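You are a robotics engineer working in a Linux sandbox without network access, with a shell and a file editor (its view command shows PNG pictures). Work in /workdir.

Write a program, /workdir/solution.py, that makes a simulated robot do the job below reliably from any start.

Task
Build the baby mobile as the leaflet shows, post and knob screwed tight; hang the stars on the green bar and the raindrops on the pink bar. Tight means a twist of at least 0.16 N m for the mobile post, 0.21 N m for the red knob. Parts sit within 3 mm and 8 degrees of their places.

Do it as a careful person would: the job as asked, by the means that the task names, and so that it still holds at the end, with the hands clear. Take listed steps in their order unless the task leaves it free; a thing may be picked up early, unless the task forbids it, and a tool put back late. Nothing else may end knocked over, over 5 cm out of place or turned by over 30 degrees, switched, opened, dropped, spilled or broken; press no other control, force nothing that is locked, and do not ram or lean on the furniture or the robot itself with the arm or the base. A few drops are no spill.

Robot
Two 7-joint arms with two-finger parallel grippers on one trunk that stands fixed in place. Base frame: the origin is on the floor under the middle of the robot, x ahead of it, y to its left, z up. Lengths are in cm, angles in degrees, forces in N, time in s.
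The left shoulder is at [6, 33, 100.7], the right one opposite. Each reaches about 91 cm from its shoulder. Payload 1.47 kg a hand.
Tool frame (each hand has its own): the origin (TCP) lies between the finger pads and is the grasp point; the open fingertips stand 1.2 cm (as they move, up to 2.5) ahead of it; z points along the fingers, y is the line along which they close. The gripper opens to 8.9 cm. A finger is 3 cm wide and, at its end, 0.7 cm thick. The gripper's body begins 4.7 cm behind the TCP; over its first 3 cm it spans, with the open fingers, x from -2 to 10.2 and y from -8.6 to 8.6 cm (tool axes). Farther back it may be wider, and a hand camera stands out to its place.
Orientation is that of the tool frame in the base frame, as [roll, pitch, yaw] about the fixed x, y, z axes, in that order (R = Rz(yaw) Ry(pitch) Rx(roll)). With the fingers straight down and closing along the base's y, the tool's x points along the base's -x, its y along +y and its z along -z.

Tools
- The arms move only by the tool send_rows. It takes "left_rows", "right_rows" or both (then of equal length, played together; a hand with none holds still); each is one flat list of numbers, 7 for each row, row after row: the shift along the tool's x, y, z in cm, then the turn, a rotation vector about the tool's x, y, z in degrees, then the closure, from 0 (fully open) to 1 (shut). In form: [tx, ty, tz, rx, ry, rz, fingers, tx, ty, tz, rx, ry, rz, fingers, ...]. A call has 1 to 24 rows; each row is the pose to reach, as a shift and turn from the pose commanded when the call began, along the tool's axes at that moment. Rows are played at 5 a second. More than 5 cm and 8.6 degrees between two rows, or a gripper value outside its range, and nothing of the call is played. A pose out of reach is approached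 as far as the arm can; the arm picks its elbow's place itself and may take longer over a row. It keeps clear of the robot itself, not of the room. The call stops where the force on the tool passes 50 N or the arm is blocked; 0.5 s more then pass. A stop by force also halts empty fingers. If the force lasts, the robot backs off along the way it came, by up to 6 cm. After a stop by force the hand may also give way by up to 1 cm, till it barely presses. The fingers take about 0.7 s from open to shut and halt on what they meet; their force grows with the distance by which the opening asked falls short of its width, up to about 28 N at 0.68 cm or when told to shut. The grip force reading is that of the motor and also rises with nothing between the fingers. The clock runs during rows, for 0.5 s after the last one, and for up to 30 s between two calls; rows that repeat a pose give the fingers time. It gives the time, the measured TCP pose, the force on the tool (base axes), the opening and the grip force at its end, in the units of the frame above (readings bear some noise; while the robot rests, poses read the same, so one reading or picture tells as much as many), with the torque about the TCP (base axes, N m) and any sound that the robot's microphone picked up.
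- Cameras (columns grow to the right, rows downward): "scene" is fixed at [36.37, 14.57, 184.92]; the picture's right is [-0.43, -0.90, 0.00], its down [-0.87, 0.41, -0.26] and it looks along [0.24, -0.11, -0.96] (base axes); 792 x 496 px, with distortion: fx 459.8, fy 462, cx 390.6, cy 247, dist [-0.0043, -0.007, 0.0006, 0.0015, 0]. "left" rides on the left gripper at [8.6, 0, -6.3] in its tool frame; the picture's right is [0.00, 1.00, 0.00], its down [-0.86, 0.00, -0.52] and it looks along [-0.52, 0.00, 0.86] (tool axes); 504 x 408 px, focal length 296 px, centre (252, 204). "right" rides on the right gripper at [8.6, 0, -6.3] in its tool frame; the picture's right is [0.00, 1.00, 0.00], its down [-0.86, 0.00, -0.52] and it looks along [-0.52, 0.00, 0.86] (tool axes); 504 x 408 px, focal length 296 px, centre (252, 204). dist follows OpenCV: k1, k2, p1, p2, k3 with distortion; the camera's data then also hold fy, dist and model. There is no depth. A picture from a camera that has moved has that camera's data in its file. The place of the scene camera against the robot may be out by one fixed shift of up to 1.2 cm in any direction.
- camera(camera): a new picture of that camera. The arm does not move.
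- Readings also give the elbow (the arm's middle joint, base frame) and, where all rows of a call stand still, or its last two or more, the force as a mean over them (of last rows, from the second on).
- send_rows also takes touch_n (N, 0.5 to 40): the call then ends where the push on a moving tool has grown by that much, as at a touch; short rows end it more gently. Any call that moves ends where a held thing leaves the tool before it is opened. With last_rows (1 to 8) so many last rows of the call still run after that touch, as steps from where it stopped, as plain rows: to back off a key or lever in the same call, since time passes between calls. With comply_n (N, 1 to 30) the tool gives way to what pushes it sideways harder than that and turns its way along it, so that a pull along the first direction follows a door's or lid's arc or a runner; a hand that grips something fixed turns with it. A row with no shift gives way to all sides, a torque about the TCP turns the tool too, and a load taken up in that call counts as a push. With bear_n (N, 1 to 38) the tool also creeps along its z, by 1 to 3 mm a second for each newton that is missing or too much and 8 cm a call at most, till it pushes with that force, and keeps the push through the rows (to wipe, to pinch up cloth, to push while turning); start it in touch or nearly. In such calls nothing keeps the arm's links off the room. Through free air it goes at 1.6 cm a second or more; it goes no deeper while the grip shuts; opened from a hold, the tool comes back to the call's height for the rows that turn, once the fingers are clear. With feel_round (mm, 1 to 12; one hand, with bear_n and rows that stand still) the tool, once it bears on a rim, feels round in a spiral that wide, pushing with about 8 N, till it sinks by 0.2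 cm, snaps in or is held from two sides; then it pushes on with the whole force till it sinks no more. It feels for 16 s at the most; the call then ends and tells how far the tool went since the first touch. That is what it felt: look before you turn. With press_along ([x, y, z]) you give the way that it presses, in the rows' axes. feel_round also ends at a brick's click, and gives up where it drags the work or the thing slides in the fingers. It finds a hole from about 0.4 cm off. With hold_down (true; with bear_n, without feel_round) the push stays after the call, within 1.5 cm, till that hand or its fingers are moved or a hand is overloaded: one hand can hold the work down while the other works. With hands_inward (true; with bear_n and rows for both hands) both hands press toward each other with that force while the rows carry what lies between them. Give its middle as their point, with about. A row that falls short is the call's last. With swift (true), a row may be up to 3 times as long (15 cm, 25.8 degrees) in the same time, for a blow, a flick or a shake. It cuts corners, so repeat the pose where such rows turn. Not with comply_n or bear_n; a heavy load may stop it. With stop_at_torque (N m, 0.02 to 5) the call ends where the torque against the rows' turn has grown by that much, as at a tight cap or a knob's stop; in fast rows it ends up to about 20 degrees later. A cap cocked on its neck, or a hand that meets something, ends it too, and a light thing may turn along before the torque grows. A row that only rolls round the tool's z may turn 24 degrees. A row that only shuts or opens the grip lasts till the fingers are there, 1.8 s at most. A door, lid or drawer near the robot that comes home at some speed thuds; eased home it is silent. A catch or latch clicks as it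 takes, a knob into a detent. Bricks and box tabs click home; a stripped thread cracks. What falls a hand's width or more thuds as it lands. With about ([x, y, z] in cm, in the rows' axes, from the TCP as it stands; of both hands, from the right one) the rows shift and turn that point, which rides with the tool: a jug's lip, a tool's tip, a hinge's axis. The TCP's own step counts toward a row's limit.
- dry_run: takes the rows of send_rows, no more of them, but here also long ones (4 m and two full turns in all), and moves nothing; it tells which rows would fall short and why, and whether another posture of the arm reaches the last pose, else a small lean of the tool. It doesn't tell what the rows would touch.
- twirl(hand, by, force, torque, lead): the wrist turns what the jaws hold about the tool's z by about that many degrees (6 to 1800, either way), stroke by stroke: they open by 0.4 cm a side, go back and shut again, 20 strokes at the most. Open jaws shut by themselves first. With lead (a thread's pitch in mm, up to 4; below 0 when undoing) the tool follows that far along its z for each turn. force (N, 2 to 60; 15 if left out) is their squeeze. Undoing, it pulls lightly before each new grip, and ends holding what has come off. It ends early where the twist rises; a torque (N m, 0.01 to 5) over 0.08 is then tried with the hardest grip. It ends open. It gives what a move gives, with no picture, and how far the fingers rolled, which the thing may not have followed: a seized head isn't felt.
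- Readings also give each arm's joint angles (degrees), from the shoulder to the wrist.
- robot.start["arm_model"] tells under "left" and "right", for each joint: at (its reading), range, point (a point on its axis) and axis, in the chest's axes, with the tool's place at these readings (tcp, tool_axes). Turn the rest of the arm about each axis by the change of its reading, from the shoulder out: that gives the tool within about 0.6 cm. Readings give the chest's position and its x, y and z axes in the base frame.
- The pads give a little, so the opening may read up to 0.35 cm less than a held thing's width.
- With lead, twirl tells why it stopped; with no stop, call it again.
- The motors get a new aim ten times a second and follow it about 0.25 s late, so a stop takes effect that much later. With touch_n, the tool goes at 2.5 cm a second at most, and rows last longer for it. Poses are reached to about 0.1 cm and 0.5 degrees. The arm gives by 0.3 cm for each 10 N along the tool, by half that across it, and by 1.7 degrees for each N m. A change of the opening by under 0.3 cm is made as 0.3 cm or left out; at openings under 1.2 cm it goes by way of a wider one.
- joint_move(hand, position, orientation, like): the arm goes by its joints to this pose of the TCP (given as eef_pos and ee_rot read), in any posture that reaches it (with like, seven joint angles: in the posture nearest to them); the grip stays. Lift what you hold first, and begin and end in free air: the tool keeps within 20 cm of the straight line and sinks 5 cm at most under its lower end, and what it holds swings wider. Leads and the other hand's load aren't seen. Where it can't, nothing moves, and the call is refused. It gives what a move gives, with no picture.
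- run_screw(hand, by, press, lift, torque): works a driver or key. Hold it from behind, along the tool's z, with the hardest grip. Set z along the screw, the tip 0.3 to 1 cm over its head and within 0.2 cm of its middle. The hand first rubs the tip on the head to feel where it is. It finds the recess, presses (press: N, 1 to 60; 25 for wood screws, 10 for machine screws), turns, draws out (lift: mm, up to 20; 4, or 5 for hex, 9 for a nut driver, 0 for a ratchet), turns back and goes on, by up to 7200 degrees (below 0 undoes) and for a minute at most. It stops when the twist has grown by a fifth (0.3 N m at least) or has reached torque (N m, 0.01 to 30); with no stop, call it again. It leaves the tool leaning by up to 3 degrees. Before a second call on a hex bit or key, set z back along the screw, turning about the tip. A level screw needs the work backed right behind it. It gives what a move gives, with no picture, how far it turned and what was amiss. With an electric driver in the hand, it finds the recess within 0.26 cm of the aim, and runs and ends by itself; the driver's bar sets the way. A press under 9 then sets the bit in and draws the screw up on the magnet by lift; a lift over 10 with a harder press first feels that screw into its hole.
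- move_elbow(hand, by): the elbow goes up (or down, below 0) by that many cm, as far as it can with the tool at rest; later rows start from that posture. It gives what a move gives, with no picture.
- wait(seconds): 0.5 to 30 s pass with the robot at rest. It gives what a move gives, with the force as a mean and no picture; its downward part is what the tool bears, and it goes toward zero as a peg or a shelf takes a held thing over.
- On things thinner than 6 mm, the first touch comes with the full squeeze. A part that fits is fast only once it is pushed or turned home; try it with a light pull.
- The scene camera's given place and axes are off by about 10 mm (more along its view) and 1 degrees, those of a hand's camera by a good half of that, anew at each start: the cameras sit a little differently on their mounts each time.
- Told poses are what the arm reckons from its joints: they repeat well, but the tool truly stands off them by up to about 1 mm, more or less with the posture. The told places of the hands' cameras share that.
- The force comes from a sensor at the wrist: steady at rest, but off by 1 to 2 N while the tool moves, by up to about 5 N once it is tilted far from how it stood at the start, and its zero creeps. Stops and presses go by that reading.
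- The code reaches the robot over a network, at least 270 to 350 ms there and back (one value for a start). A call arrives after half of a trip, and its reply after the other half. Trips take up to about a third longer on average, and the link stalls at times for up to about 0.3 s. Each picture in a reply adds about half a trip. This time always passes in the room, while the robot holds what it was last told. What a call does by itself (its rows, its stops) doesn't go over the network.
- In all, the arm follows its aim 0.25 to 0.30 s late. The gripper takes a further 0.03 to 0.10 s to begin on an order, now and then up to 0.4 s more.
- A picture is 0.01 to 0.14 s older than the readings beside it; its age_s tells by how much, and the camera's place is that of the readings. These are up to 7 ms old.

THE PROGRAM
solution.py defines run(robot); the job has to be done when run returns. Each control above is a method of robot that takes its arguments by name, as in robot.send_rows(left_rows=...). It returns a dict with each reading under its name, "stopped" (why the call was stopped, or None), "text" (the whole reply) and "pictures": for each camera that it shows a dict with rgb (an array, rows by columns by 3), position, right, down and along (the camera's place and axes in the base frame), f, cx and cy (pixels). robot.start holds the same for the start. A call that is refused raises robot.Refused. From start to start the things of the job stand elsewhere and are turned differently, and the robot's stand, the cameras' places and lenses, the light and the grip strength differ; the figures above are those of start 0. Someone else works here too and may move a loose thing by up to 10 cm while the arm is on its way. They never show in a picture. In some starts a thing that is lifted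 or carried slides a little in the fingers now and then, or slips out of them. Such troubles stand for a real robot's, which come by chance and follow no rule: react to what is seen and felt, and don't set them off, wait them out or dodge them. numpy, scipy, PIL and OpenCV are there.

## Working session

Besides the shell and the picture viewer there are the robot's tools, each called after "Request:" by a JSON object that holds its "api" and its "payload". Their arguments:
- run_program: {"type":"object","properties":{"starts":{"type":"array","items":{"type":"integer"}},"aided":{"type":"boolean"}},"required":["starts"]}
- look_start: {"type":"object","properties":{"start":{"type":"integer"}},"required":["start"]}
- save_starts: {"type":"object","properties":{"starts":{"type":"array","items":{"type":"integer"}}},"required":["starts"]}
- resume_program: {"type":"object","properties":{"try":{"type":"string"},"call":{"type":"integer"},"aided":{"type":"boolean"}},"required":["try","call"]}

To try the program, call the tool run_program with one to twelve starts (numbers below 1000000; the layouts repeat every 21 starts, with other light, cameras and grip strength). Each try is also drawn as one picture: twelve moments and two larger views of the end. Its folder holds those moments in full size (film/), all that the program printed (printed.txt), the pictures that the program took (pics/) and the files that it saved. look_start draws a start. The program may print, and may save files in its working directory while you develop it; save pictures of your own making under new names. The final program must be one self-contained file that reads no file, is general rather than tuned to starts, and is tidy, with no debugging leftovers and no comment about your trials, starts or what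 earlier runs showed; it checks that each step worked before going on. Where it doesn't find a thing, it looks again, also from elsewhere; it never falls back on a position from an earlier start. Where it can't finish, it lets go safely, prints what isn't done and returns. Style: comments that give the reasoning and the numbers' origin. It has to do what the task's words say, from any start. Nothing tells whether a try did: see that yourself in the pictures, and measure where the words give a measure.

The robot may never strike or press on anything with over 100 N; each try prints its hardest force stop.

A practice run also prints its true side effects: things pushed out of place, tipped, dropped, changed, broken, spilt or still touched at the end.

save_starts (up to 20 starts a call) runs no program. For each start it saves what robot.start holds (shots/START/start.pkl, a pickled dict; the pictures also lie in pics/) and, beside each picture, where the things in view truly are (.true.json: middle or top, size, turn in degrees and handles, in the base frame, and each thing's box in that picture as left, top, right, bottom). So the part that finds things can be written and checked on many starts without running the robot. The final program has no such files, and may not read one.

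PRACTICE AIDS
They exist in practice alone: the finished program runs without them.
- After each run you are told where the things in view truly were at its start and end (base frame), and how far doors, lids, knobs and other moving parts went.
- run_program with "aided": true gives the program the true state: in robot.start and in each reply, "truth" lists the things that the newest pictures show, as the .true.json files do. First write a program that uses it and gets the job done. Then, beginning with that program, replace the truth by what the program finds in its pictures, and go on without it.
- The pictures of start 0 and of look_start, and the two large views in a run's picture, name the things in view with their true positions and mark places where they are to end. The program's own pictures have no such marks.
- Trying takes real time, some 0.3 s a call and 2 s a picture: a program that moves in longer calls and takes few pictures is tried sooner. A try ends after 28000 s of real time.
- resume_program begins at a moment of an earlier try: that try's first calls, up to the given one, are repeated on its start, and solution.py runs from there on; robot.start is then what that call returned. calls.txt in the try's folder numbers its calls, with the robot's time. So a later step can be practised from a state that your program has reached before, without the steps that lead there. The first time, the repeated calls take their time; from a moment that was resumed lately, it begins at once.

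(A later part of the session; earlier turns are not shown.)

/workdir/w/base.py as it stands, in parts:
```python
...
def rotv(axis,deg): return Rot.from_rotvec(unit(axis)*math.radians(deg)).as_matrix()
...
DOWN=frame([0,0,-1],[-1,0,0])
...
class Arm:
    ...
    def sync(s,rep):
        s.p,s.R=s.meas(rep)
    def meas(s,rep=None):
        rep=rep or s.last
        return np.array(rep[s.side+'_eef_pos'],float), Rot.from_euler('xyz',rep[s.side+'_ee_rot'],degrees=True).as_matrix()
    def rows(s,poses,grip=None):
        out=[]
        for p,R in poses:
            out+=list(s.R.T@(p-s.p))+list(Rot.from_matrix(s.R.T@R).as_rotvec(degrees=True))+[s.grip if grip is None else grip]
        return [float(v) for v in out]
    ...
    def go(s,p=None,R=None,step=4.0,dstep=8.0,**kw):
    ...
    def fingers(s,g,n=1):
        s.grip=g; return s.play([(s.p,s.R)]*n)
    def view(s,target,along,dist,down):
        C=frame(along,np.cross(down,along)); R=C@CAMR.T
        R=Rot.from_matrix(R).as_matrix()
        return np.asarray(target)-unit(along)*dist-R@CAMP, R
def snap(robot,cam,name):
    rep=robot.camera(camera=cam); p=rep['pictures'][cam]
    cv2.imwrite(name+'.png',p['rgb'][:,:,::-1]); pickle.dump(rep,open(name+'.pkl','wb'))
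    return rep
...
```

```bash
cd /workdir; ls -R runs/003_start20 | head -60; head -c 5000 runs/003_start20/printed.txt; cat runs/003_start20/calls.txt | cut -c1-200
```

```text
runs/003_start20:
calls.txt
film
film.png
leaf0.pkl
leaf0.png
leaf1.pkl
leaf1.png
leaf2.pkl
leaf2.png
leaf3.pkl
leaf3.png
leaf4.pkl
leaf4.png
pics
printed.txt
sc.pkl
sc.png
solution.py

runs/003_start20/film:
00_0s.png
01_0s.png
02_6s.png
03_6s.png
04_11s.png
05_11s.png
06_17s.png
07_17s.png
08_18s.png
09_18s.png
10_18s.png
11_18s.png

runs/003_start20/pics:
000_left.json
000_left.png
000_right.json
000_right.png
000_scene.json
000_scene.png
003_right.json
003_right.png
006_right.json
006_right.png
008_right.json
008_right.png
011_right.json
011_right.png
013_right.json
013_right.png
016_scene.json
016_scene.png
/workdir/runs/003_start20 ['Refused', 'start']
[{'name': 'mobile foot', 'centre': [67.3, -0.8, 75.9], 'size': [15.0, 15.0, 3.8], 'yaw': -72.0, 'tilt': 0, 'foot_top_z': [74.0, 77.7]}, {'name': 'mobile drum', 'centre': [82.4, 13.1, 75.5], 'size': [5.6, 5.6, 3.0], 'yaw': -160.0, 'tilt': 0, 'foot_top_z': [74.0, 77.0]}, {'name': 'green cross bar', 'centre': [54.0, 26.0, 74.8], 'size': [27.6, 2.4, 1.6], 'yaw': -90.0, 'tilt': 0, 'foot_top_z': [74.0, 75.6]}, {'name': 'pink cross bar', 'centre': [61.8, 33.8, 74.8], 'size': [27.6, 2.4, 1.6], 'yaw': 83.0, 'tilt': 0, 'foot_top_z': [74.0, 75.6]}, {'name': 'wooden star', 'centre': [58.1, -17.3, 74.8], 'size': [5.9, 1.6, 8.4], 'yaw': -84.0, 'tilt': 90, 'foot_top_z': [74.0, 75.6]}, {'name': 'wooden star', 'centre': [71.6, -27.7, 74.8], 'size': [5.9, 1.6, 8.4], 'yaw': -98.0, 'tilt': 90, 'foot_top_z': [74.0, 75.6]}, {'name': 'wooden raindrop', 'centre': [58.1, -27.7, 74.8], 'size': [4.6, 1.6, 9.5], 'yaw': -95.0, 'tilt': 90, 'foot_top_z': [74.0, 75.6]},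 {'name': 'wooden raindrop', 'centre': [70.6, -17.5, 74.8], 'size': [4.6, 1.6, 9.5], 'yaw': -81.0, 'tilt': 90, 'foot_top_z': [74.0, 75.6]}, {'name': 'mobile post', 'centre': [51.2, 7.7, 75.6], 'size': [4.4, 4.4, 22.8], 'yaw': 96.0, 'tilt': 94, 'foot_top_z': [72.7, 78.5]}, {'name': 'red knob', 'centre': [72.6, 24.2, 75.4], 'size': [3.2, 3.2, 2.8], 'yaw': 80.0, 'tilt': 0, 'foot_top_z': [74.0, 76.8]}]
t: 1.3
left_eef_pos: [37.6, 10.95, 109.02]
left_ee_rot: [-180.0, 0.0, -180.0]
left_contact_force: [-0.1, 0.3, -0.3]
left_torque: [-0.04, -0.01, 0.0]
left_finger_gap: 8.88
left_finger_force: 0.0
left_joint angles: [60.4, -19.4, -20.9, 114.9, -6.9, 83.4, -138.6]
left_elbow: [5.11, 38.4, 130.02]
right_eef_pos: [50.02, -25.0, 104.97]
right_ee_rot: [-180.0, 0.0, 180.0]
right_contact_force: [-0.4, -0.2, 0.1]
right_torque: [0.02, -0.06, 0.0]
right_finger_gap: 8.88
right_finger_force: 0.0
right_joint angles: [103.3, -38.5, -70.3, 107.8, -35.9, 87.8, -140.5]
right_elbow: [14.7, -48.18, 124.72]
right joints allow a turn about the tool's z of: [340.0, -50.0]
chest position: [-0.02, -0.01, 100.69]
chest axes: [[1.0, 0.0001, 0.0001], [-0.0001, 1.0, 0.0], [-0.0001, 0.0, 1.0]]
dict_keys(['stopped', 'text', 't', 'left_eef_pos', 'left_ee_rot', 'left_contact_force', 'left_torque', 'left_finger_gap', 'left_finger_force', 'left_joint angles', 'left_elbow', 'right_eef_pos', 'right_ee_rot', 'right_contact_force', 'right_torque', 'right_finger_gap', 'right_finger_force', 'right_joint angles', 'right_elbow', "right joints allow a turn about the tool's z of", 'chest position', 'chest axes', 'truth', 'pictures']) []
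[ 69.4  -28.    96.33] [[-0.71  0.    0.7 ]
 [ 0.    1.    0.  ]
 [-0.7   0.   -0.71]]
{'stopped': None, 't': 3.5, 'left_eef_pos': [37.6, 10.93, 109.01], 'left_ee_rot': [-180.0, 0.0, -180.0], 'left_contact_force': [0.3, -0.1, -0.3], 'left_torque': [0.01, 0.04, 0.0], 'left_finger_gap': 8.88, 'left_finger_force': 0.1, 'left_joint angles': [60.4, -19.4, -20.9, 114.9, -6.9, 83.4, -138.6], 'left_elbow': [5.11, 38.4, 130.02], 'right_eef_pos': [69.36, -27.98, 96.36], 'right_ee_rot': [179.9, 44.6, 179.9], 'right_contact_force': [-0.9, -0.3, -0.7], 'right_torque': [0.04, -0.15, 0.02], 'right_finger_gap': 8.88, 'right_finger_force': 0.0, 'right_joint angles': [116.0, -40.0, -103.1, 114.8, -90.7, 32.2, -113.5], 'right_elbow': [19.29, -48.5, 122.38], "right joints allow a turn about the tool's z of": [290.0, -60.0], 'chest position': [-0.01, -0.02, 100.69], 'chest axes': [[1.0, 0.0, 0.0], [0.0, 1.0, 0.0001], [0.0, -0.0001, 1.0]]}
[ 82.24 -17.    97.42] [[-0.71  0.    0.7 ]
 [ 0.    1.    0.  ]
 [-0.7   0.   -0.71]]
{'stopped': None, 't': 6.0, 'left_eef_pos': [37.6, 10.93, 109.02], 'left_ee_rot': [-180.0, 0.0, -180.0], 'left_contact_force': [0.0, 0.1, 0.2], 'left_torque': [-0.02, -0.01, 0.0], 'left_finger_gap': 8.88, 'left_finger_force': 0.1, 'left_joint angles': [60.4, -19.4, -20.9, 114.9, -6.9, 83.4, -138.6], 'left_elbow': [5.11, 38.4, 130.02], 'right_eef_pos': [82.21, -17.01, 97.39], 'right_ee_rot': [179.9, 44.5, 179.9], 'right_contact_force': [-0.6, -0.9, -0.5], 'right_torque': [0.09, -0.12, 0.08], 'right_finger_gap': 8.88, 'right_finger_force': 0.3, 'right_joint angles': [153.3, -57.7, -113.6, 76.7, -89.3, 47.1, -122.7], 'right_elbow': [31.3, -40.3, 114.57], "right joints allow a turn about the tool's z of": [290.0, -50.0], 'chest position': [0.0, -0.01, 100.69], 'chest axes': [[1.0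, 0.0001, -0.0001], [-0.0001, 1.0, 0.0], [0.0001, 0.0, 1.0]]}
[ 82.24 -38.    97.42] [[-0.71  0.    0.7 ]
 [ 0.    1.    0.  ]
 [-0.7   0.   -0.71]]
{'stopped': None, 't': 8.6, 'left_eef_pos': [37.6, 10.93, 109.02], 'left_ee_rot': [-180.0, 0.0, -180.0], 'left_contact_force': [0.0, 0.3, -0.3], 'left_torque': [-0.04, 0.01, 0.0], 'left_finger_gap': 8.88, 'left_finger_force': 0.2, 'left_joint angles': [60.4, -19.4, -20.9, 114.9, -6.8, 83.4, -138.6], 'left_elbow': [5.11, 38.4, 130.02], 'right_eef_pos': [82.24, -37.86, 97.43], 'right_ee_rot': [179.7, 44.7, 179.9], 'right_contact_forc1 1.3 s send_rows
2 3.5 s send_rows
3 3.9 s camera
4 6.0 s send_rows
5 6.3 s camera
6 8.6 s send_rows
7 9.0 s camera
8 11.4 s send_rows
9 11.8 s camera
10 14.2 s send_rows
11 14.5 s camera
12 17.4 s send_rows
13 17.7 s camera
```

```bash
cd /workdir/runs/003_start20 && python3 -c "
import cv2,numpy as np
ims=[cv2.resize(cv2.imread(f'leaf{i}.png')[::-1,::-1],None,fx=1.6,fy=1.6,interpolation=cv2.INTER_CUBIC) for i in range(5)]
cv2.imwrite('/workdir/w/a.jpg',np.vstack([np.hstack([ims[1],ims[2]]),np.hstack([ims[3],ims[4]])]),[1,92])
"
```

```text
(no output)
```

View /workdir/w/a.jpg

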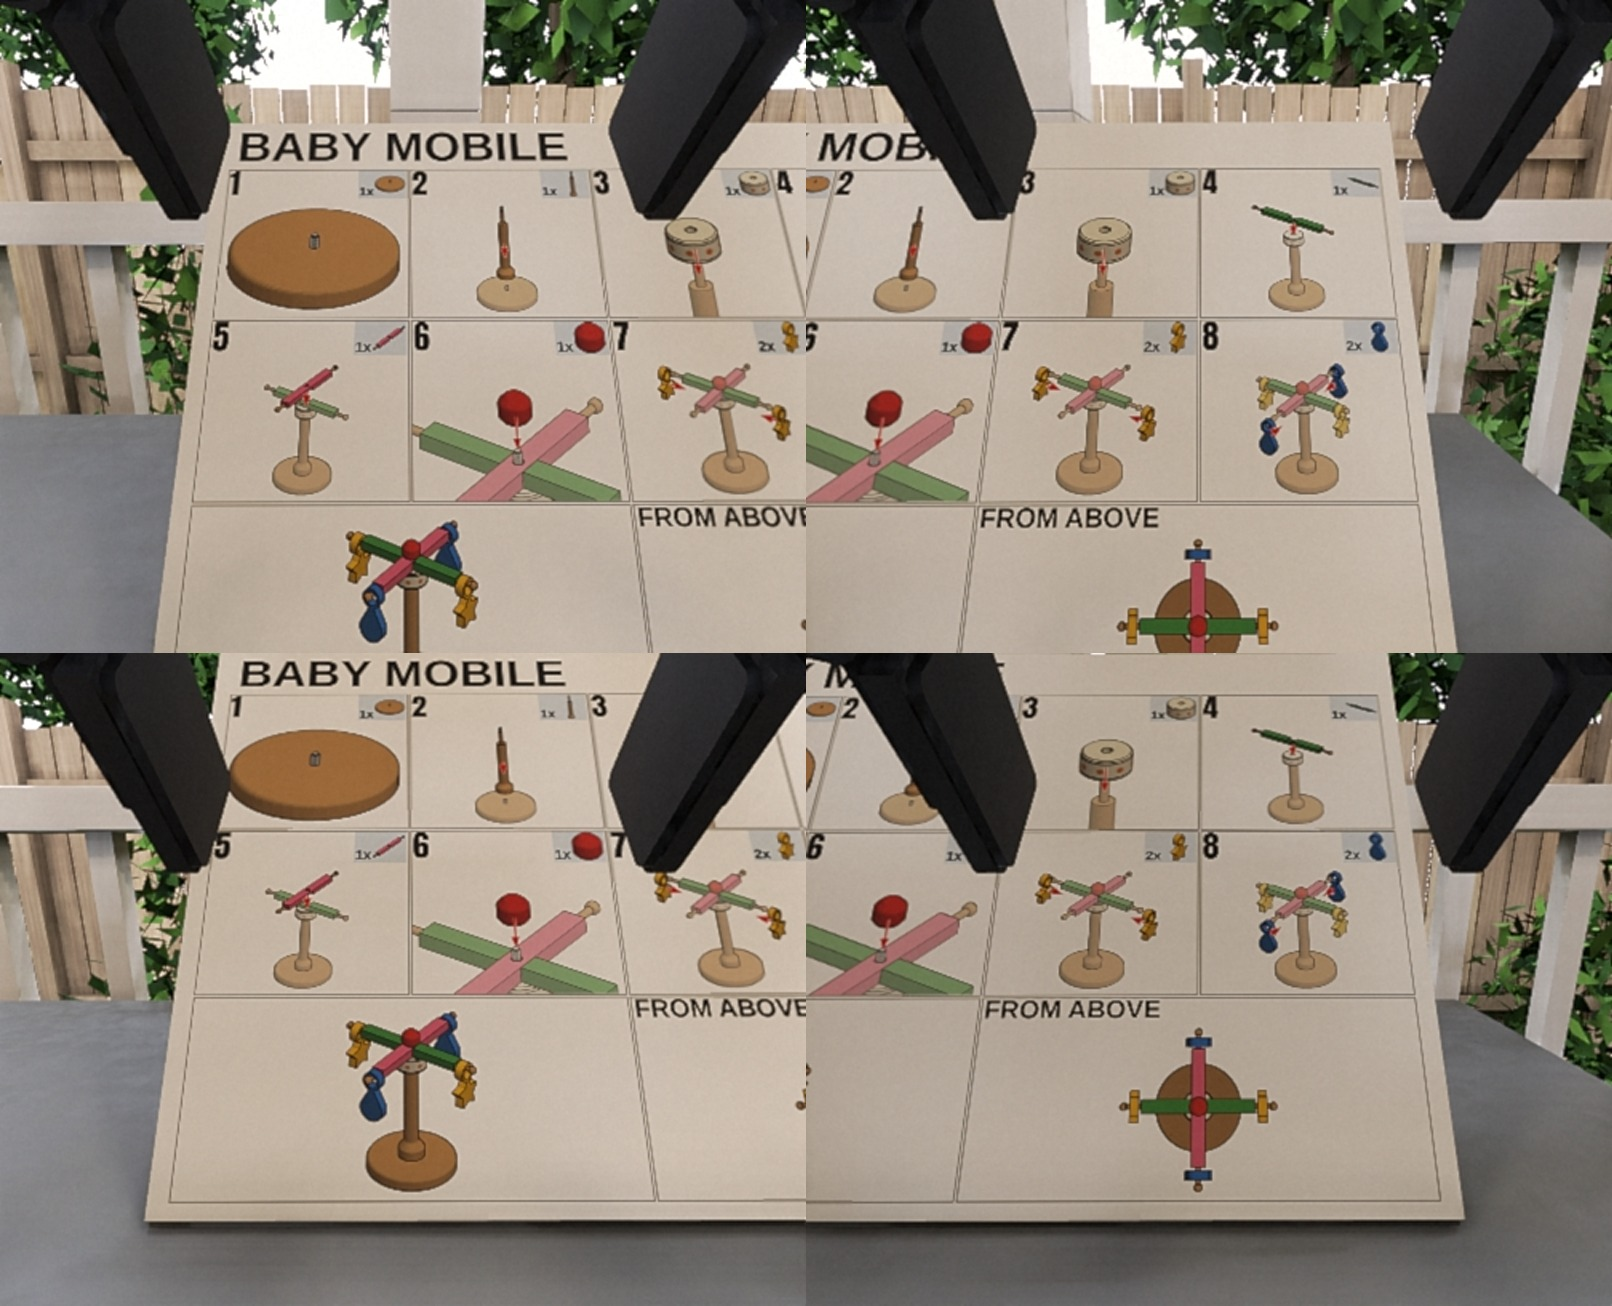

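```bash
cd /workdir && cat > w/e1.py <<'EOF'
def run(robot):
    T={}
    for t in robot.start['truth']: T.setdefault(t['name'],[]).append(np.array(t['centre']))
    L=Arm(robot,'left'); R=Arm(robot,'right')
    def top(A,name,c,d,along=(0,0,-1),down=(1,0,0)):
        p,Rm=A.view(c,along,d,down)
        rep=A.go(p,Rm); print(name,p,A.meas()[0],rep['stopped'])
        snap(robot,A.side,name)
    L.go([45,30,100])
    top(R,'star',T['wooden star'][0],15)
    top(R,'drop',T['wooden raindrop'][0],15)
    top(R,'star_o',T['wooden star'][0],18,(1,0,-1))
    top(R,'foot',T['mobile foot'][0],20)
    top(R,'foot_o',T['mobile foot'][0],18,(1,0,-0.6))
    R.go([50,-25,100],DOWN)
    top(L,'post',T['mobile post'][0],22)
    top(L,'post_a',T['mobile post'][0]+[0,8,0],16)
    top(L,'post_b',T['mobile post'][0]+[0,-8,0],16)
    top(L,'green',T['green cross bar'][0],22)
    top(L,'green_e',T['green cross bar'][0]+[0,10,0],15)
    top(L,'green_o',T['green cross bar'][0],20,(1,0,-0.7))
    top(L,'pink_o',T['pink cross bar'][0],20,(1,0,-0.7))
    top(L,'knob_o',T['red knob'][0],19,(1,0,-0.6))
    top(L,'knob',T['red knob'][0],16)
    top(L,'drum',T['mobile drum'][0],16,(0.3,0,-1))
    top(L,'drum_o',T['mobile drum'][0],19,(1,0,-0.6))
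    L.go([50,20,100],DOWN)
    top(L,'post_end',T['mobile post'][0]+[1.2,-11.3,0.6],22,(-0.1,1,-0.6),(0,1,0.0)) if False else None
    L.go([50,35,100],DOWN)
    top(R,'post_end',T['mobile post'][0]+[1.2,-11.3,0.6],20,(-0.1,1,-0.6),(0,1,0.0))
EOF
cat w/base.py w/e1.py > solution.py
cat > w/mont.py <<'EOF'
import sys,cv2,numpy as np,glob
# mont.py out cols scale files...
out,cols,sc=sys.argv[1],int(sys.argv[2]),float(sys.argv[3]); fs=sys.argv[4:]
ims=[]
for f in fs:
    im=cv2.imread(f); im=cv2.resize(im,None,fx=sc,fy=sc,interpolation=cv2.INTER_AREA if sc<1 else cv2.INTER_CUBIC)
    cv2.putText(im,f.split('/')[-1][:-4],(4,16),0,0.5,(0,255,255),1); ims.append(im)
h=max(i.shape[0] for i in ims); w=max(i.shape[1] for i in ims)
ims=[cv2.copyMakeBorder(i,0,h-i.shape[0],0,w-i.shape[1],0) for i in ims]
while len(ims)%cols: ims.append(np.zeros_like(ims[0]))
cv2.imwrite(out,np.vstack([np.hstack(ims[i:i+cols]) for i in range(0,len(ims),cols)]),[1,92])
EOF
```

```text
(no output)
```

Request:
{"api": "run_program", "payload": {"starts": [20], "aided": true}}

```text
start 20: the program ran to its end; ended at 58 s after 38 calls; force stops 0; side effects: none; picture: runs/004_start20/film.png
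truly, at the start (base frame, cm): mobile foot middle [67.3, -0.8, 75.9], turned -72.0 degrees; mobile drum middle [82.4, 13.1, 75.5], turned -160.0 degrees; green cross bar middle [54.0, 26.0, 74.8], turned -90.0 degrees; pink cross bar middle [61.8, 33.8, 74.8], turned 83.0 degrees; wooden star middle [58.1, -17.3, 74.8], turned -84.0 degrees; wooden star middle [71.6, -27.7, 74.8], turned -98.0 degrees; wooden raindrop middle [58.1, -27.7, 74.8], turned -95.0 degrees; wooden raindrop middle [70.6, -17.5, 74.8], turned -81.0 degrees; mobile post middle [51.2, 7.7, 75.6], turned 96.0 degrees; red knob middle [72.6, 24.2, 75.4], turned 80.0 degrees
truly, at the end (base frame, cm): mobile foot middle [67.3, -0.8, 75.9], turned -72.0 degrees; mobile drum middle [82.4, 13.1, 75.5], turned -160.0 degrees; green cross bar middle [54.0, 26.0, 74.8], turned -90.0 degrees; pink cross bar middle [61.8, 33.8, 74.8], turned 83.0 degrees; wooden star middle [58.1, -17.3, 74.8], turned -84.0 degrees; wooden star middle [71.6, -27.7, 74.8], turned -98.0 degrees; wooden raindrop middle [58.1, -27.7, 74.8], turned -95.0 degrees; wooden raindrop middle [70.6, -17.5, 74.8], turned -81.0 degrees; mobile post middle [51.2, 7.7, 75.6], turned 96.0 degrees; red knob middle [72.6, 24.2, 75.4], turned 80.0 degrees
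star [ 62.18 -17.3   79.95] [ 62.2  -17.36  79.99] None
drop [ 62.18 -27.7   79.95] [ 62.2  -27.63  80.02] None
star_o [ 55.22 -17.3   83.45] [ 55.29 -17.27  83.48] None
foot [71.38 -0.8  86.05] [64.82 -7.21 84.91] None
foot_o [62.41 -0.8  83.59] [57.16 -7.36 79.97] None
post [55.28  7.7  87.75] [55.34  7.71 87.86] None
post_a [55.28 15.7  81.75] [55.2  15.68 81.73] None
post_b [55.28 -0.3  81.75] [55.24 -0.23 81.71] None
green [58.08 26.   86.95] [58.13 25.96 86.94] None
green_e [58.08 36.   79.95] [58.07 35.94 79.9 ] None
green_o [48.02 26.   83.97] [48.03 25.95 83.9 ] None
pink_o [55.82 33.8  83.97] [55.78 33.81 83.95] None
knob_o [66.85 24.2  83.61] [66.82 24.17 83.56] None
knob [76.68 24.2  81.55] [73.09 24.17 82.29] None
drum [84.54 13.1  82.57] [74.04 22.36 82.9 ] None
drum_o [76.65 13.1  83.71] [66.08 22.34 83.08] None
post_end [ 53.84 -10.15  84.84] [ 45.63 -22.29  83.43] None
```

```bash
cd /workdir/runs/004_start20 && python3 ../../w/mont.py ../../w/a.jpg 3 1 star.png drop.png star_o.png post.png post_a.png post_b.png green.png green_e.png green_o.png pink_o.png knob_o.png foot_o.png
```

```text
(no output)
```

View /workdir/w/a.jpg

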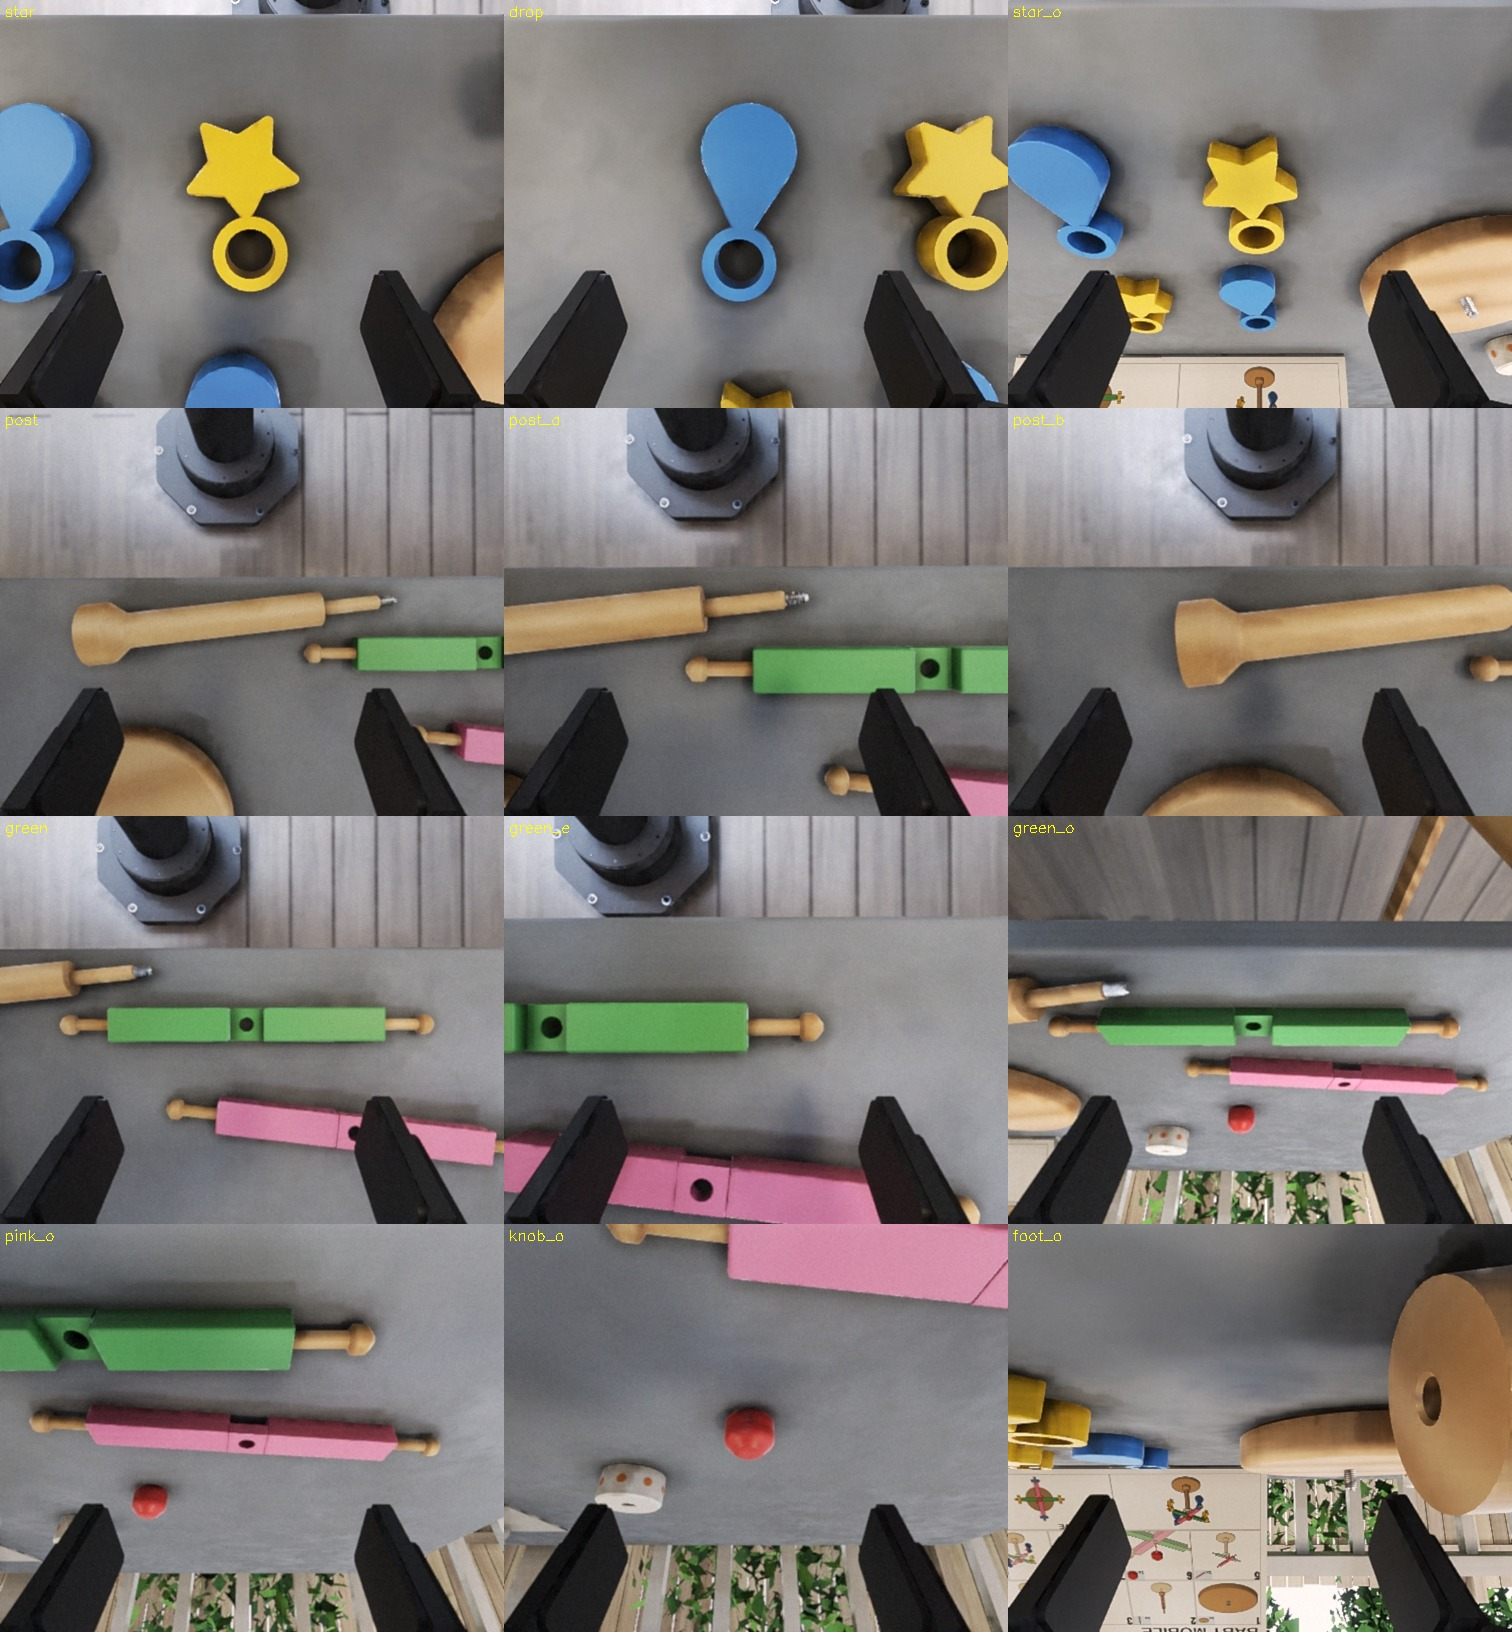

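```bash
cd /workdir && cat > w/rect.py <<'EOF'
import pickle,cv2,numpy as np
def load(f):
    r=pickle.load(open(f,'rb')); return list(r['pictures'].values())[0]
def proj(p,X):
    d=X-p['position']; z=d@p['along']
    return np.stack([p['cx']+p['f']*(d@p['right'])/z, p['cy']+p.get('fy',p['f'])*(d@p['down'])/z],-1)
def rect(p,o,u,v,ur,vr,res=0.02,grid=True):
    U,V=np.meshgrid(np.arange(ur[0],ur[1],res),np.arange(vr[0],vr[1],res))
    X=np.asarray(o)+U[...,None]*np.asarray(u)+V[...,None]*np.asarray(v)
    m=proj(p,X).astype(np.float32)
    im=cv2.remap(p['rgb'][:,:,::-1].copy(),m[...,0]-0.5,m[...,1]-0.5,cv2.INTER_CUBIC)
    if grid:
        ov=im.copy()
        for a in range(int(np.ceil(ur[0])),int(ur[1])+1):
            x=int(round((a-ur[0])/res)); cv2.line(ov,(x,0),(x,im.shape[0]),(255,255,255),1); cv2.putText(im,str(a),(x+2,12),0,0.4,(0,255,255),1)
        for a in range(int(np.ceil(vr[0])),int(vr[1])+1):
            y=int(round((a-vr[0])/res)); cv2.line(ov,(0,y),(im.shape[1],y),(255,255,255),1); cv2.putText(im,str(a),(2,y-2),0,0.4,(0,255,255),1)
        im=cv2.addWeighted(im,0.7,ov,0.3,0)
    return im
def stack(ims):
    w=max(i.shape[1] for i in ims)
    return np.vstack([cv2.copyMakeBorder(i,0,2,0,w-i.shape[1],0) for i in ims])
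EOF
python3 -c "
import sys; sys.path.insert(0,'w')
from rect import *
D='runs/004_start20/'
def d(a): return np.array([np.cos(np.radians(a)),np.sin(np.radians(a)),0])
ims=[]
ims.append(np.hstack([rect(load(D+'star.pkl'),[58.1,-17.3,75.6],d(6),d(-84),(-5,5),(-3.5,3.5),1/70),rect(load(D+'drop.pkl'),[58.1,-27.7,75.6],d(-5),d(-95),(-5.5,5.5),(-3.5,3.5),1/70)]))
ax=d(96)*np.cos(np.radians(3.7))+np.array([0,0,-np.sin(np.radians(3.7))])
ims.append(rect(load(D+'post_a.pkl'),[51.2,7.7,75.6],ax,d(6),(-3,12.5),(-2.5,2.5),1/70))
ims.append(rect(load(D+'post_b.pkl'),[51.2,7.7,75.6],ax,d(6),(-12.5,3),(-3,3),1/70))
ims.append(rect(load(D+'green_e.pkl'),[54,26,74.8],d(90),d(0),(-2.5,15),(-2,2),1/70))
cv2.imwrite('w/a.jpg',stack(ims),[1,92])
"
```

```text
(no output)
```

View /workdir/w/a.jpg

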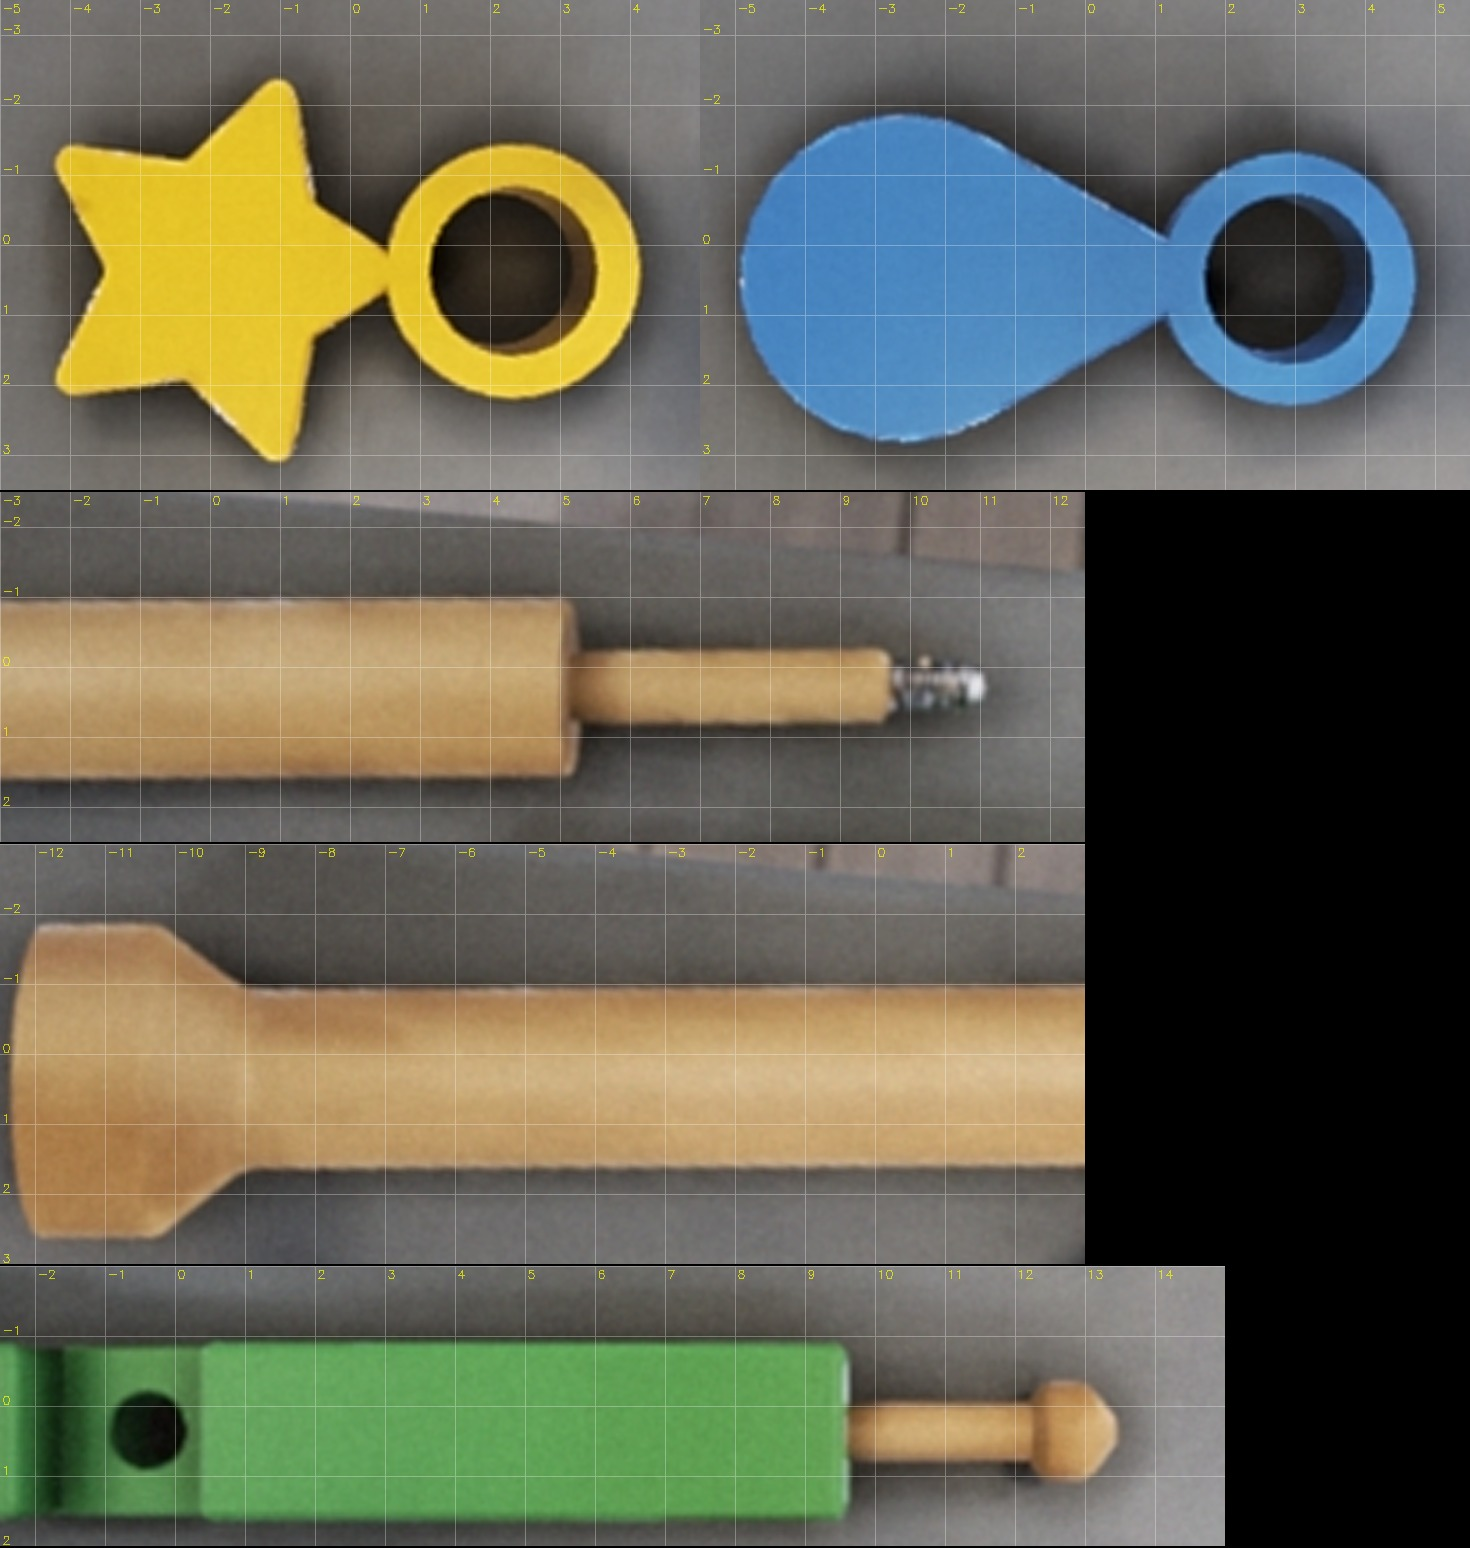

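```bash
cd /workdir && cat > w/e1.py <<'EOF'
def txt(rep):
    return '\n'.join(l for l in rep['text'].split('\n') if not l.startswith(('left_','right_','chest')))
def run(robot):
    L=Arm(robot,'left'); R=Arm(robot,'right')
    rep=robot.dry_run(right_rows=R.rows([(np.array([60,-20,90.]),DOWN),(np.array([90,-20,78.]),DOWN),(np.array([60,-20,90.]),DOWN),(np.array([60,-20,90.]),rotv([0,0,1],170)@DOWN)]))
    print(rep.keys()); print(rep['text'])
    rep=robot.dry_run(right_rows=R.rows([(np.array([60,-20,90.]),DOWN)]))
    print(rep.keys()); print(rep['text'])
    rep=robot.dry_run(right_rows=R.rows([(np.array([40,5,108.]),DOWN)]))
    print(rep.keys()); print(rep['text'])
    L.go([55,15,100])
    p,Rm=R.view([54,15,107],[0,1,0],32,[0,0,1])
    rep=robot.joint_move(hand='right',position=list(p),orientation=list(Rot.from_matrix(Rm).as_euler('xyz',degrees=True)))
    print(rep['text']); R.sync(rep)
    for yaw in (0,90):
        rep=L.go([55,15,100],rotv([0,0,1],yaw)@DOWN); print(txt(rep))
        for g in (0,0.3,0.6,0.8,1.0):
            rep=L.fingers(g); print(g,rep['t'],rep['left_finger_gap'],rep['left_finger_force'])
            snap(robot,'right',f'g{yaw}_{g}')
            if yaw==0: snap(robot,'left',f'own_{g}')
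    # finger tip's reach
    R.go([50,-30,105],DOWN)
    for g in (0,0.3,0.5,0.7,0.85,1.0):
        L.grip=g
        L.go([60,12,78],DOWN)
        rep=L.go([60,12,74.5],step=0.15,touch_n=3); print(g,rep['left_finger_gap'],rep['left_eef_pos'],rep['left_contact_force'],txt(rep))
    L.go([60,12,90])
    rep=L.go([95,12,90]); print(txt(rep))
EOF
cat w/base.py w/e1.py > solution.py
```

```text
(no output)
```

Request:
{"api": "run_program", "payload": {"starts": [20], "aided": true}}

```text
start 20: the program ran to its end; ended at 75 s after 47 calls; force stops 0; side effects: none; picture: runs/005_start20/film.png
truly, at the start (base frame, cm): mobile foot middle [67.3, -0.8, 75.9], turned -72.0 degrees; mobile drum middle [82.4, 13.1, 75.5], turned -160.0 degrees; green cross bar middle [54.0, 26.0, 74.8], turned -90.0 degrees; pink cross bar middle [61.8, 33.8, 74.8], turned 83.0 degrees; wooden star middle [58.1, -17.3, 74.8], turned -84.0 degrees; wooden star middle [71.6, -27.7, 74.8], turned -98.0 degrees; wooden raindrop middle [58.1, -27.7, 74.8], turned -95.0 degrees; wooden raindrop middle [70.6, -17.5, 74.8], turned -81.0 degrees; mobile post middle [51.2, 7.7, 75.6], turned 96.0 degrees; red knob middle [72.6, 24.2, 75.4], turned 80.0 degrees
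truly, at the end (base frame, cm): mobile foot middle [67.3, -0.8, 75.9], turned -72.0 degrees; mobile drum middle [82.4, 13.1, 75.5], turned -160.0 degrees; green cross bar middle [54.0, 26.0, 74.8], turned -90.0 degrees; pink cross bar middle [61.8, 33.8, 74.8], turned 83.0 degrees; wooden star middle [58.1, -17.3, 74.8], turned -84.0 degrees; wooden star middle [71.6, -27.7, 74.8], turned -98.0 degrees; wooden raindrop middle [58.1, -27.7, 74.8], turned -95.0 degrees; wooden raindrop middle [70.6, -17.5, 74.8], turned -81.0 degrees; mobile post middle [51.2, 7.7, 75.6], turned 96.0 degrees; red knob middle [72.6, 24.2, 75.4], turned 80.0 degrees
d pose now lies on the row's line, as far along as the tool got
STOP stopped in row 15 (left hand): the force on the tool changed by as much as was asked; the commanded pose now lies on the row's line, as far along as the tool got
0.3 6.2 [59.99, 11.98, 76.1] [-0.1, 0.5, 0.0] t: 51.2
left joints allow a turn about the tool's z of: [50.0, -360.0]
stopped in row 15 (left hand): the force on the tool changed by as much as was asked; the commanded pose now lies on the row's line, as far along as the tool got
STOP stopped in row 13 (left hand): the force on the tool changed by as much as was asked; the commanded pose now lies on the row's line, as far along as the tool got
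0.5 4.48 [60.05, 12.04, 76.39] [-0.4, 0.6, 0.3] t: 55.9
left joints allow a turn about the tool's z of: [50.0, -360.0]
stopped in row 13 (left hand): the force on the tool changed by as much as was asked; the commanded pose now lies on the row's line, as far along as the tool got
STOP stopped in row 13 (left hand): the force on the tool changed by as much as was asked; the commanded pose now lies on the row's line, as far along as the tool got
0.7 2.68 [60.0, 12.03, 76.53] [-0.1, -0.1, 0.7] t: 61.1
left joints allow a turn about the tool's z of: [50.0, -360.0]
stopped in row 13 (left hand): the force on the tool changed by as much as was asked; the commanded pose now lies on the row's line, as far along as the tool got
STOP stopped in row 12 (left hand): the force on the tool changed by as much as was asked; the commanded pose now lies on the row's line, as far along as the tool got
0.85 1.28 [59.98, 11.98, 76.51] [-0.1, 0.6, 0.1] t: 66.0
left joints allow a turn about the tool's z of: [50.0, -360.0]
stopped in row 12 (left hand): the force on the tool changed by as much as was asked; the commanded pose now lies on the row's line, as far along as the tool got
STOP stopped in row 14 (left hand): the force on the tool changed by as much as was asked; the commanded pose now lies on the row's line, as far along as the tool got
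1.0 0.0 [59.98, 12.02, 76.44] [-0.2, 0.2, 0.1] t: 70.9
left joints allow a turn about the tool's z of: [50.0, -360.0]
stopped in row 14 (left hand): the force on the tool changed by as much as was asked; the commanded pose now lies on the row's line, as far along as the tool got
t: 74.6
left hand out of reach, approached as far as the arm can: row 4 (row 4: the arm is stretched; short by 1.8 cm and 0.0 degrees)
left joints allow a turn about the tool's z of: [10.0, -340.0]
```

```bash
cd /workdir/runs/005_start20 && head -75 printed.txt | cut -c1-330; python3 ../../w/mont.py ../../w/a.jpg 3 1 g0_0.png g0_0.6.png g90_0.png g90_0.6.png own_0.6.png own_1.0.png
```

```text
dict_keys(['stopped', 'text', 'right hand would fall short', 'truth', 'pictures'])
right hand would fall short: row 2, 3, 4 (row 2: joint 1 at its end (1 is at the shoulder); short by 14.6 cm and 0.0 degrees; another posture of the arm reaches the last pose)
dict_keys(['stopped', 'text', 'every row is in reach', 'truth', 'pictures'])
every row is in reach
dict_keys(['stopped', 'text', 'right hand would fall short', 'truth', 'pictures'])
right hand would fall short: row 1 (row 1: the arm would meet the other arm; short by 1.5 cm and 0.0 degrees; no clear posture reaches the last pose from here; it does with the tool turned by [0.0, 15.0, 0.0] degrees about the base axes)
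t: 8.2
left_eef_pos: [55.0, 15.0, 99.95]
left_ee_rot: [-180.0, 0.0, -180.0]
left_contact_force: [-0.2, -0.2, -0.1]
left_torque: [0.03, -0.03, -0.01]
left_finger_gap: 8.88
left_finger_force: 0.1
left_joint angles: [50.4, 10.5, -33.0, 100.6, 6.0, 70.6, -164.2]
left_elbow: [14.4, 27.4, 128.71]
right_eef_pos: [54.02, -7.18, 111.06]
right_ee_rot: [-179.9, 58.6, -89.9]
right_contact_force: [-0.5, 0.9, -1.1]
right_torque: [0.02, -0.01, -0.06]
right_finger_gap: 8.88
right_finger_force: 0.2
right_joint angles: [19.5, 1.9, -11.8, 108.1, 62.3, 73.5, 76.3]
right_elbow: [12.1, -32.0, 129.79]
chest position: [-0.01, -0.01, 100.69]
chest axes: [[1.0, 0.0, 0.0], [0.0, 1.0, 0.0], [0.0, 0.0, 1.0]]
t: 9.3
left joints allow a turn about the tool's z of: [10.0, -360.0]
0 10.5 8.88 0.0
0.3 12.8 6.2 0.2
0.6 15.3 3.6 0.1
0.8 17.6 1.8 0.1
1.0 20.0 0.0 22.4
t: 24.4
left joints allow a turn about the tool's z of: [100.0, -280.0]
0 26.1 8.88 0.1
0.3 27.9 6.28 0.0
0.6 30.0 3.56 0.1
0.8 31.8 1.76 0.2
1.0 33.6 0.0 23.0
STOP stopped in row 21 (left hand): the force on the tool changed by as much as was asked; the commanded pose now lies on the row's line, as far along as the tool got
0 8.88 [59.98, 11.99, 75.26] [-0.3, 0.2, 0.3] t: 46.1
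left joints allow a turn about the tool's z of: [50.0, -360.0]
stopped in row 21 (left hand): the force on the tool changed by as much as was asked; the commanded pose now lies on the row's line, as far along as the tool got
STOP stopped in row 15 (left hand): the force on the tool changed by as much as was asked; the commanded pose now lies on the row's line, as far along as the tool got
0.3 6.2 [59.99, 11.98, 76.1] [-0.1, 0.5, 0.0] t: 51.2
left joints allow a turn about the tool's z of: [50.0, -360.0]
stopped in row 15 (left hand): the force on the tool changed by as much as was asked; the commanded pose now lies on the row's line, as far along as the tool got
STOP stopped in row 13 (left hand): the force on the tool changed by as much as was asked; the commanded pose now lies on the row's line, as far along as the tool got
0.5 4.48 [60.05, 12.04, 76.39] [-0.4, 0.6, 0.3] t: 55.9
left joints allow a turn about the tool's z of: [50.0, -360.0]
stopped in row 13 (left hand): the force on the tool changed by as much as was asked; the commanded pose now lies on the row's line, as far along as the tool got
STOP stopped in row 13 (left hand): the force on the tool changed by as much as was asked; the commanded pose now lies on the row's line, as far along as the tool got
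0.7 2.68 [60.0, 12.03, 76.53] [-0.1, -0.1, 0.7] t: 61.1
left joints allow a turn about the tool's z of: [50.0, -360.0]
stopped in row 13 (left hand): the force on the tool changed by as much as was asked; the commanded pose now lies on the row's line, as far along as the tool got
STOP stopped in row 12 (left hand): the force on the tool changed by as much as was asked; the commanded pose now lies on the row's line, as far along as the tool got
0.85 1.28 [59.98, 11.98, 76.51] [-0.1, 0.6, 0.1] t: 66.0
left joints allow a turn about the tool's z of: [50.0, -360.0]
stopped in row 12 (left hand): the force on the tool changed by as much as was asked; the commanded pose now lies on the row's line, as far along as the tool got
STOP stopped in row 14 (left hand): the force on the tool changed by as much as was asked; the commanded pose now lies on the row's line, as far along as the tool got
1.0 0.0 [59.98, 12.02, 76.44] [-0.2, 0.2, 0.1] t: 70.9
left joints allow a turn about the tool's z of: [50.0, -360.0]
stopped in row 14 (left hand): the force on the tool changed by as much as was asked; the commanded pose now lies on the row's line, as far along as the tool got
t: 74.6
left hand out of reach, approached as far as the arm can: row 4 (row 4: the arm is stretched; short by 1.8 cm and 0.0 degrees)
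left joints allow a turn about the tool's z of: [10.0, -340.0]
```

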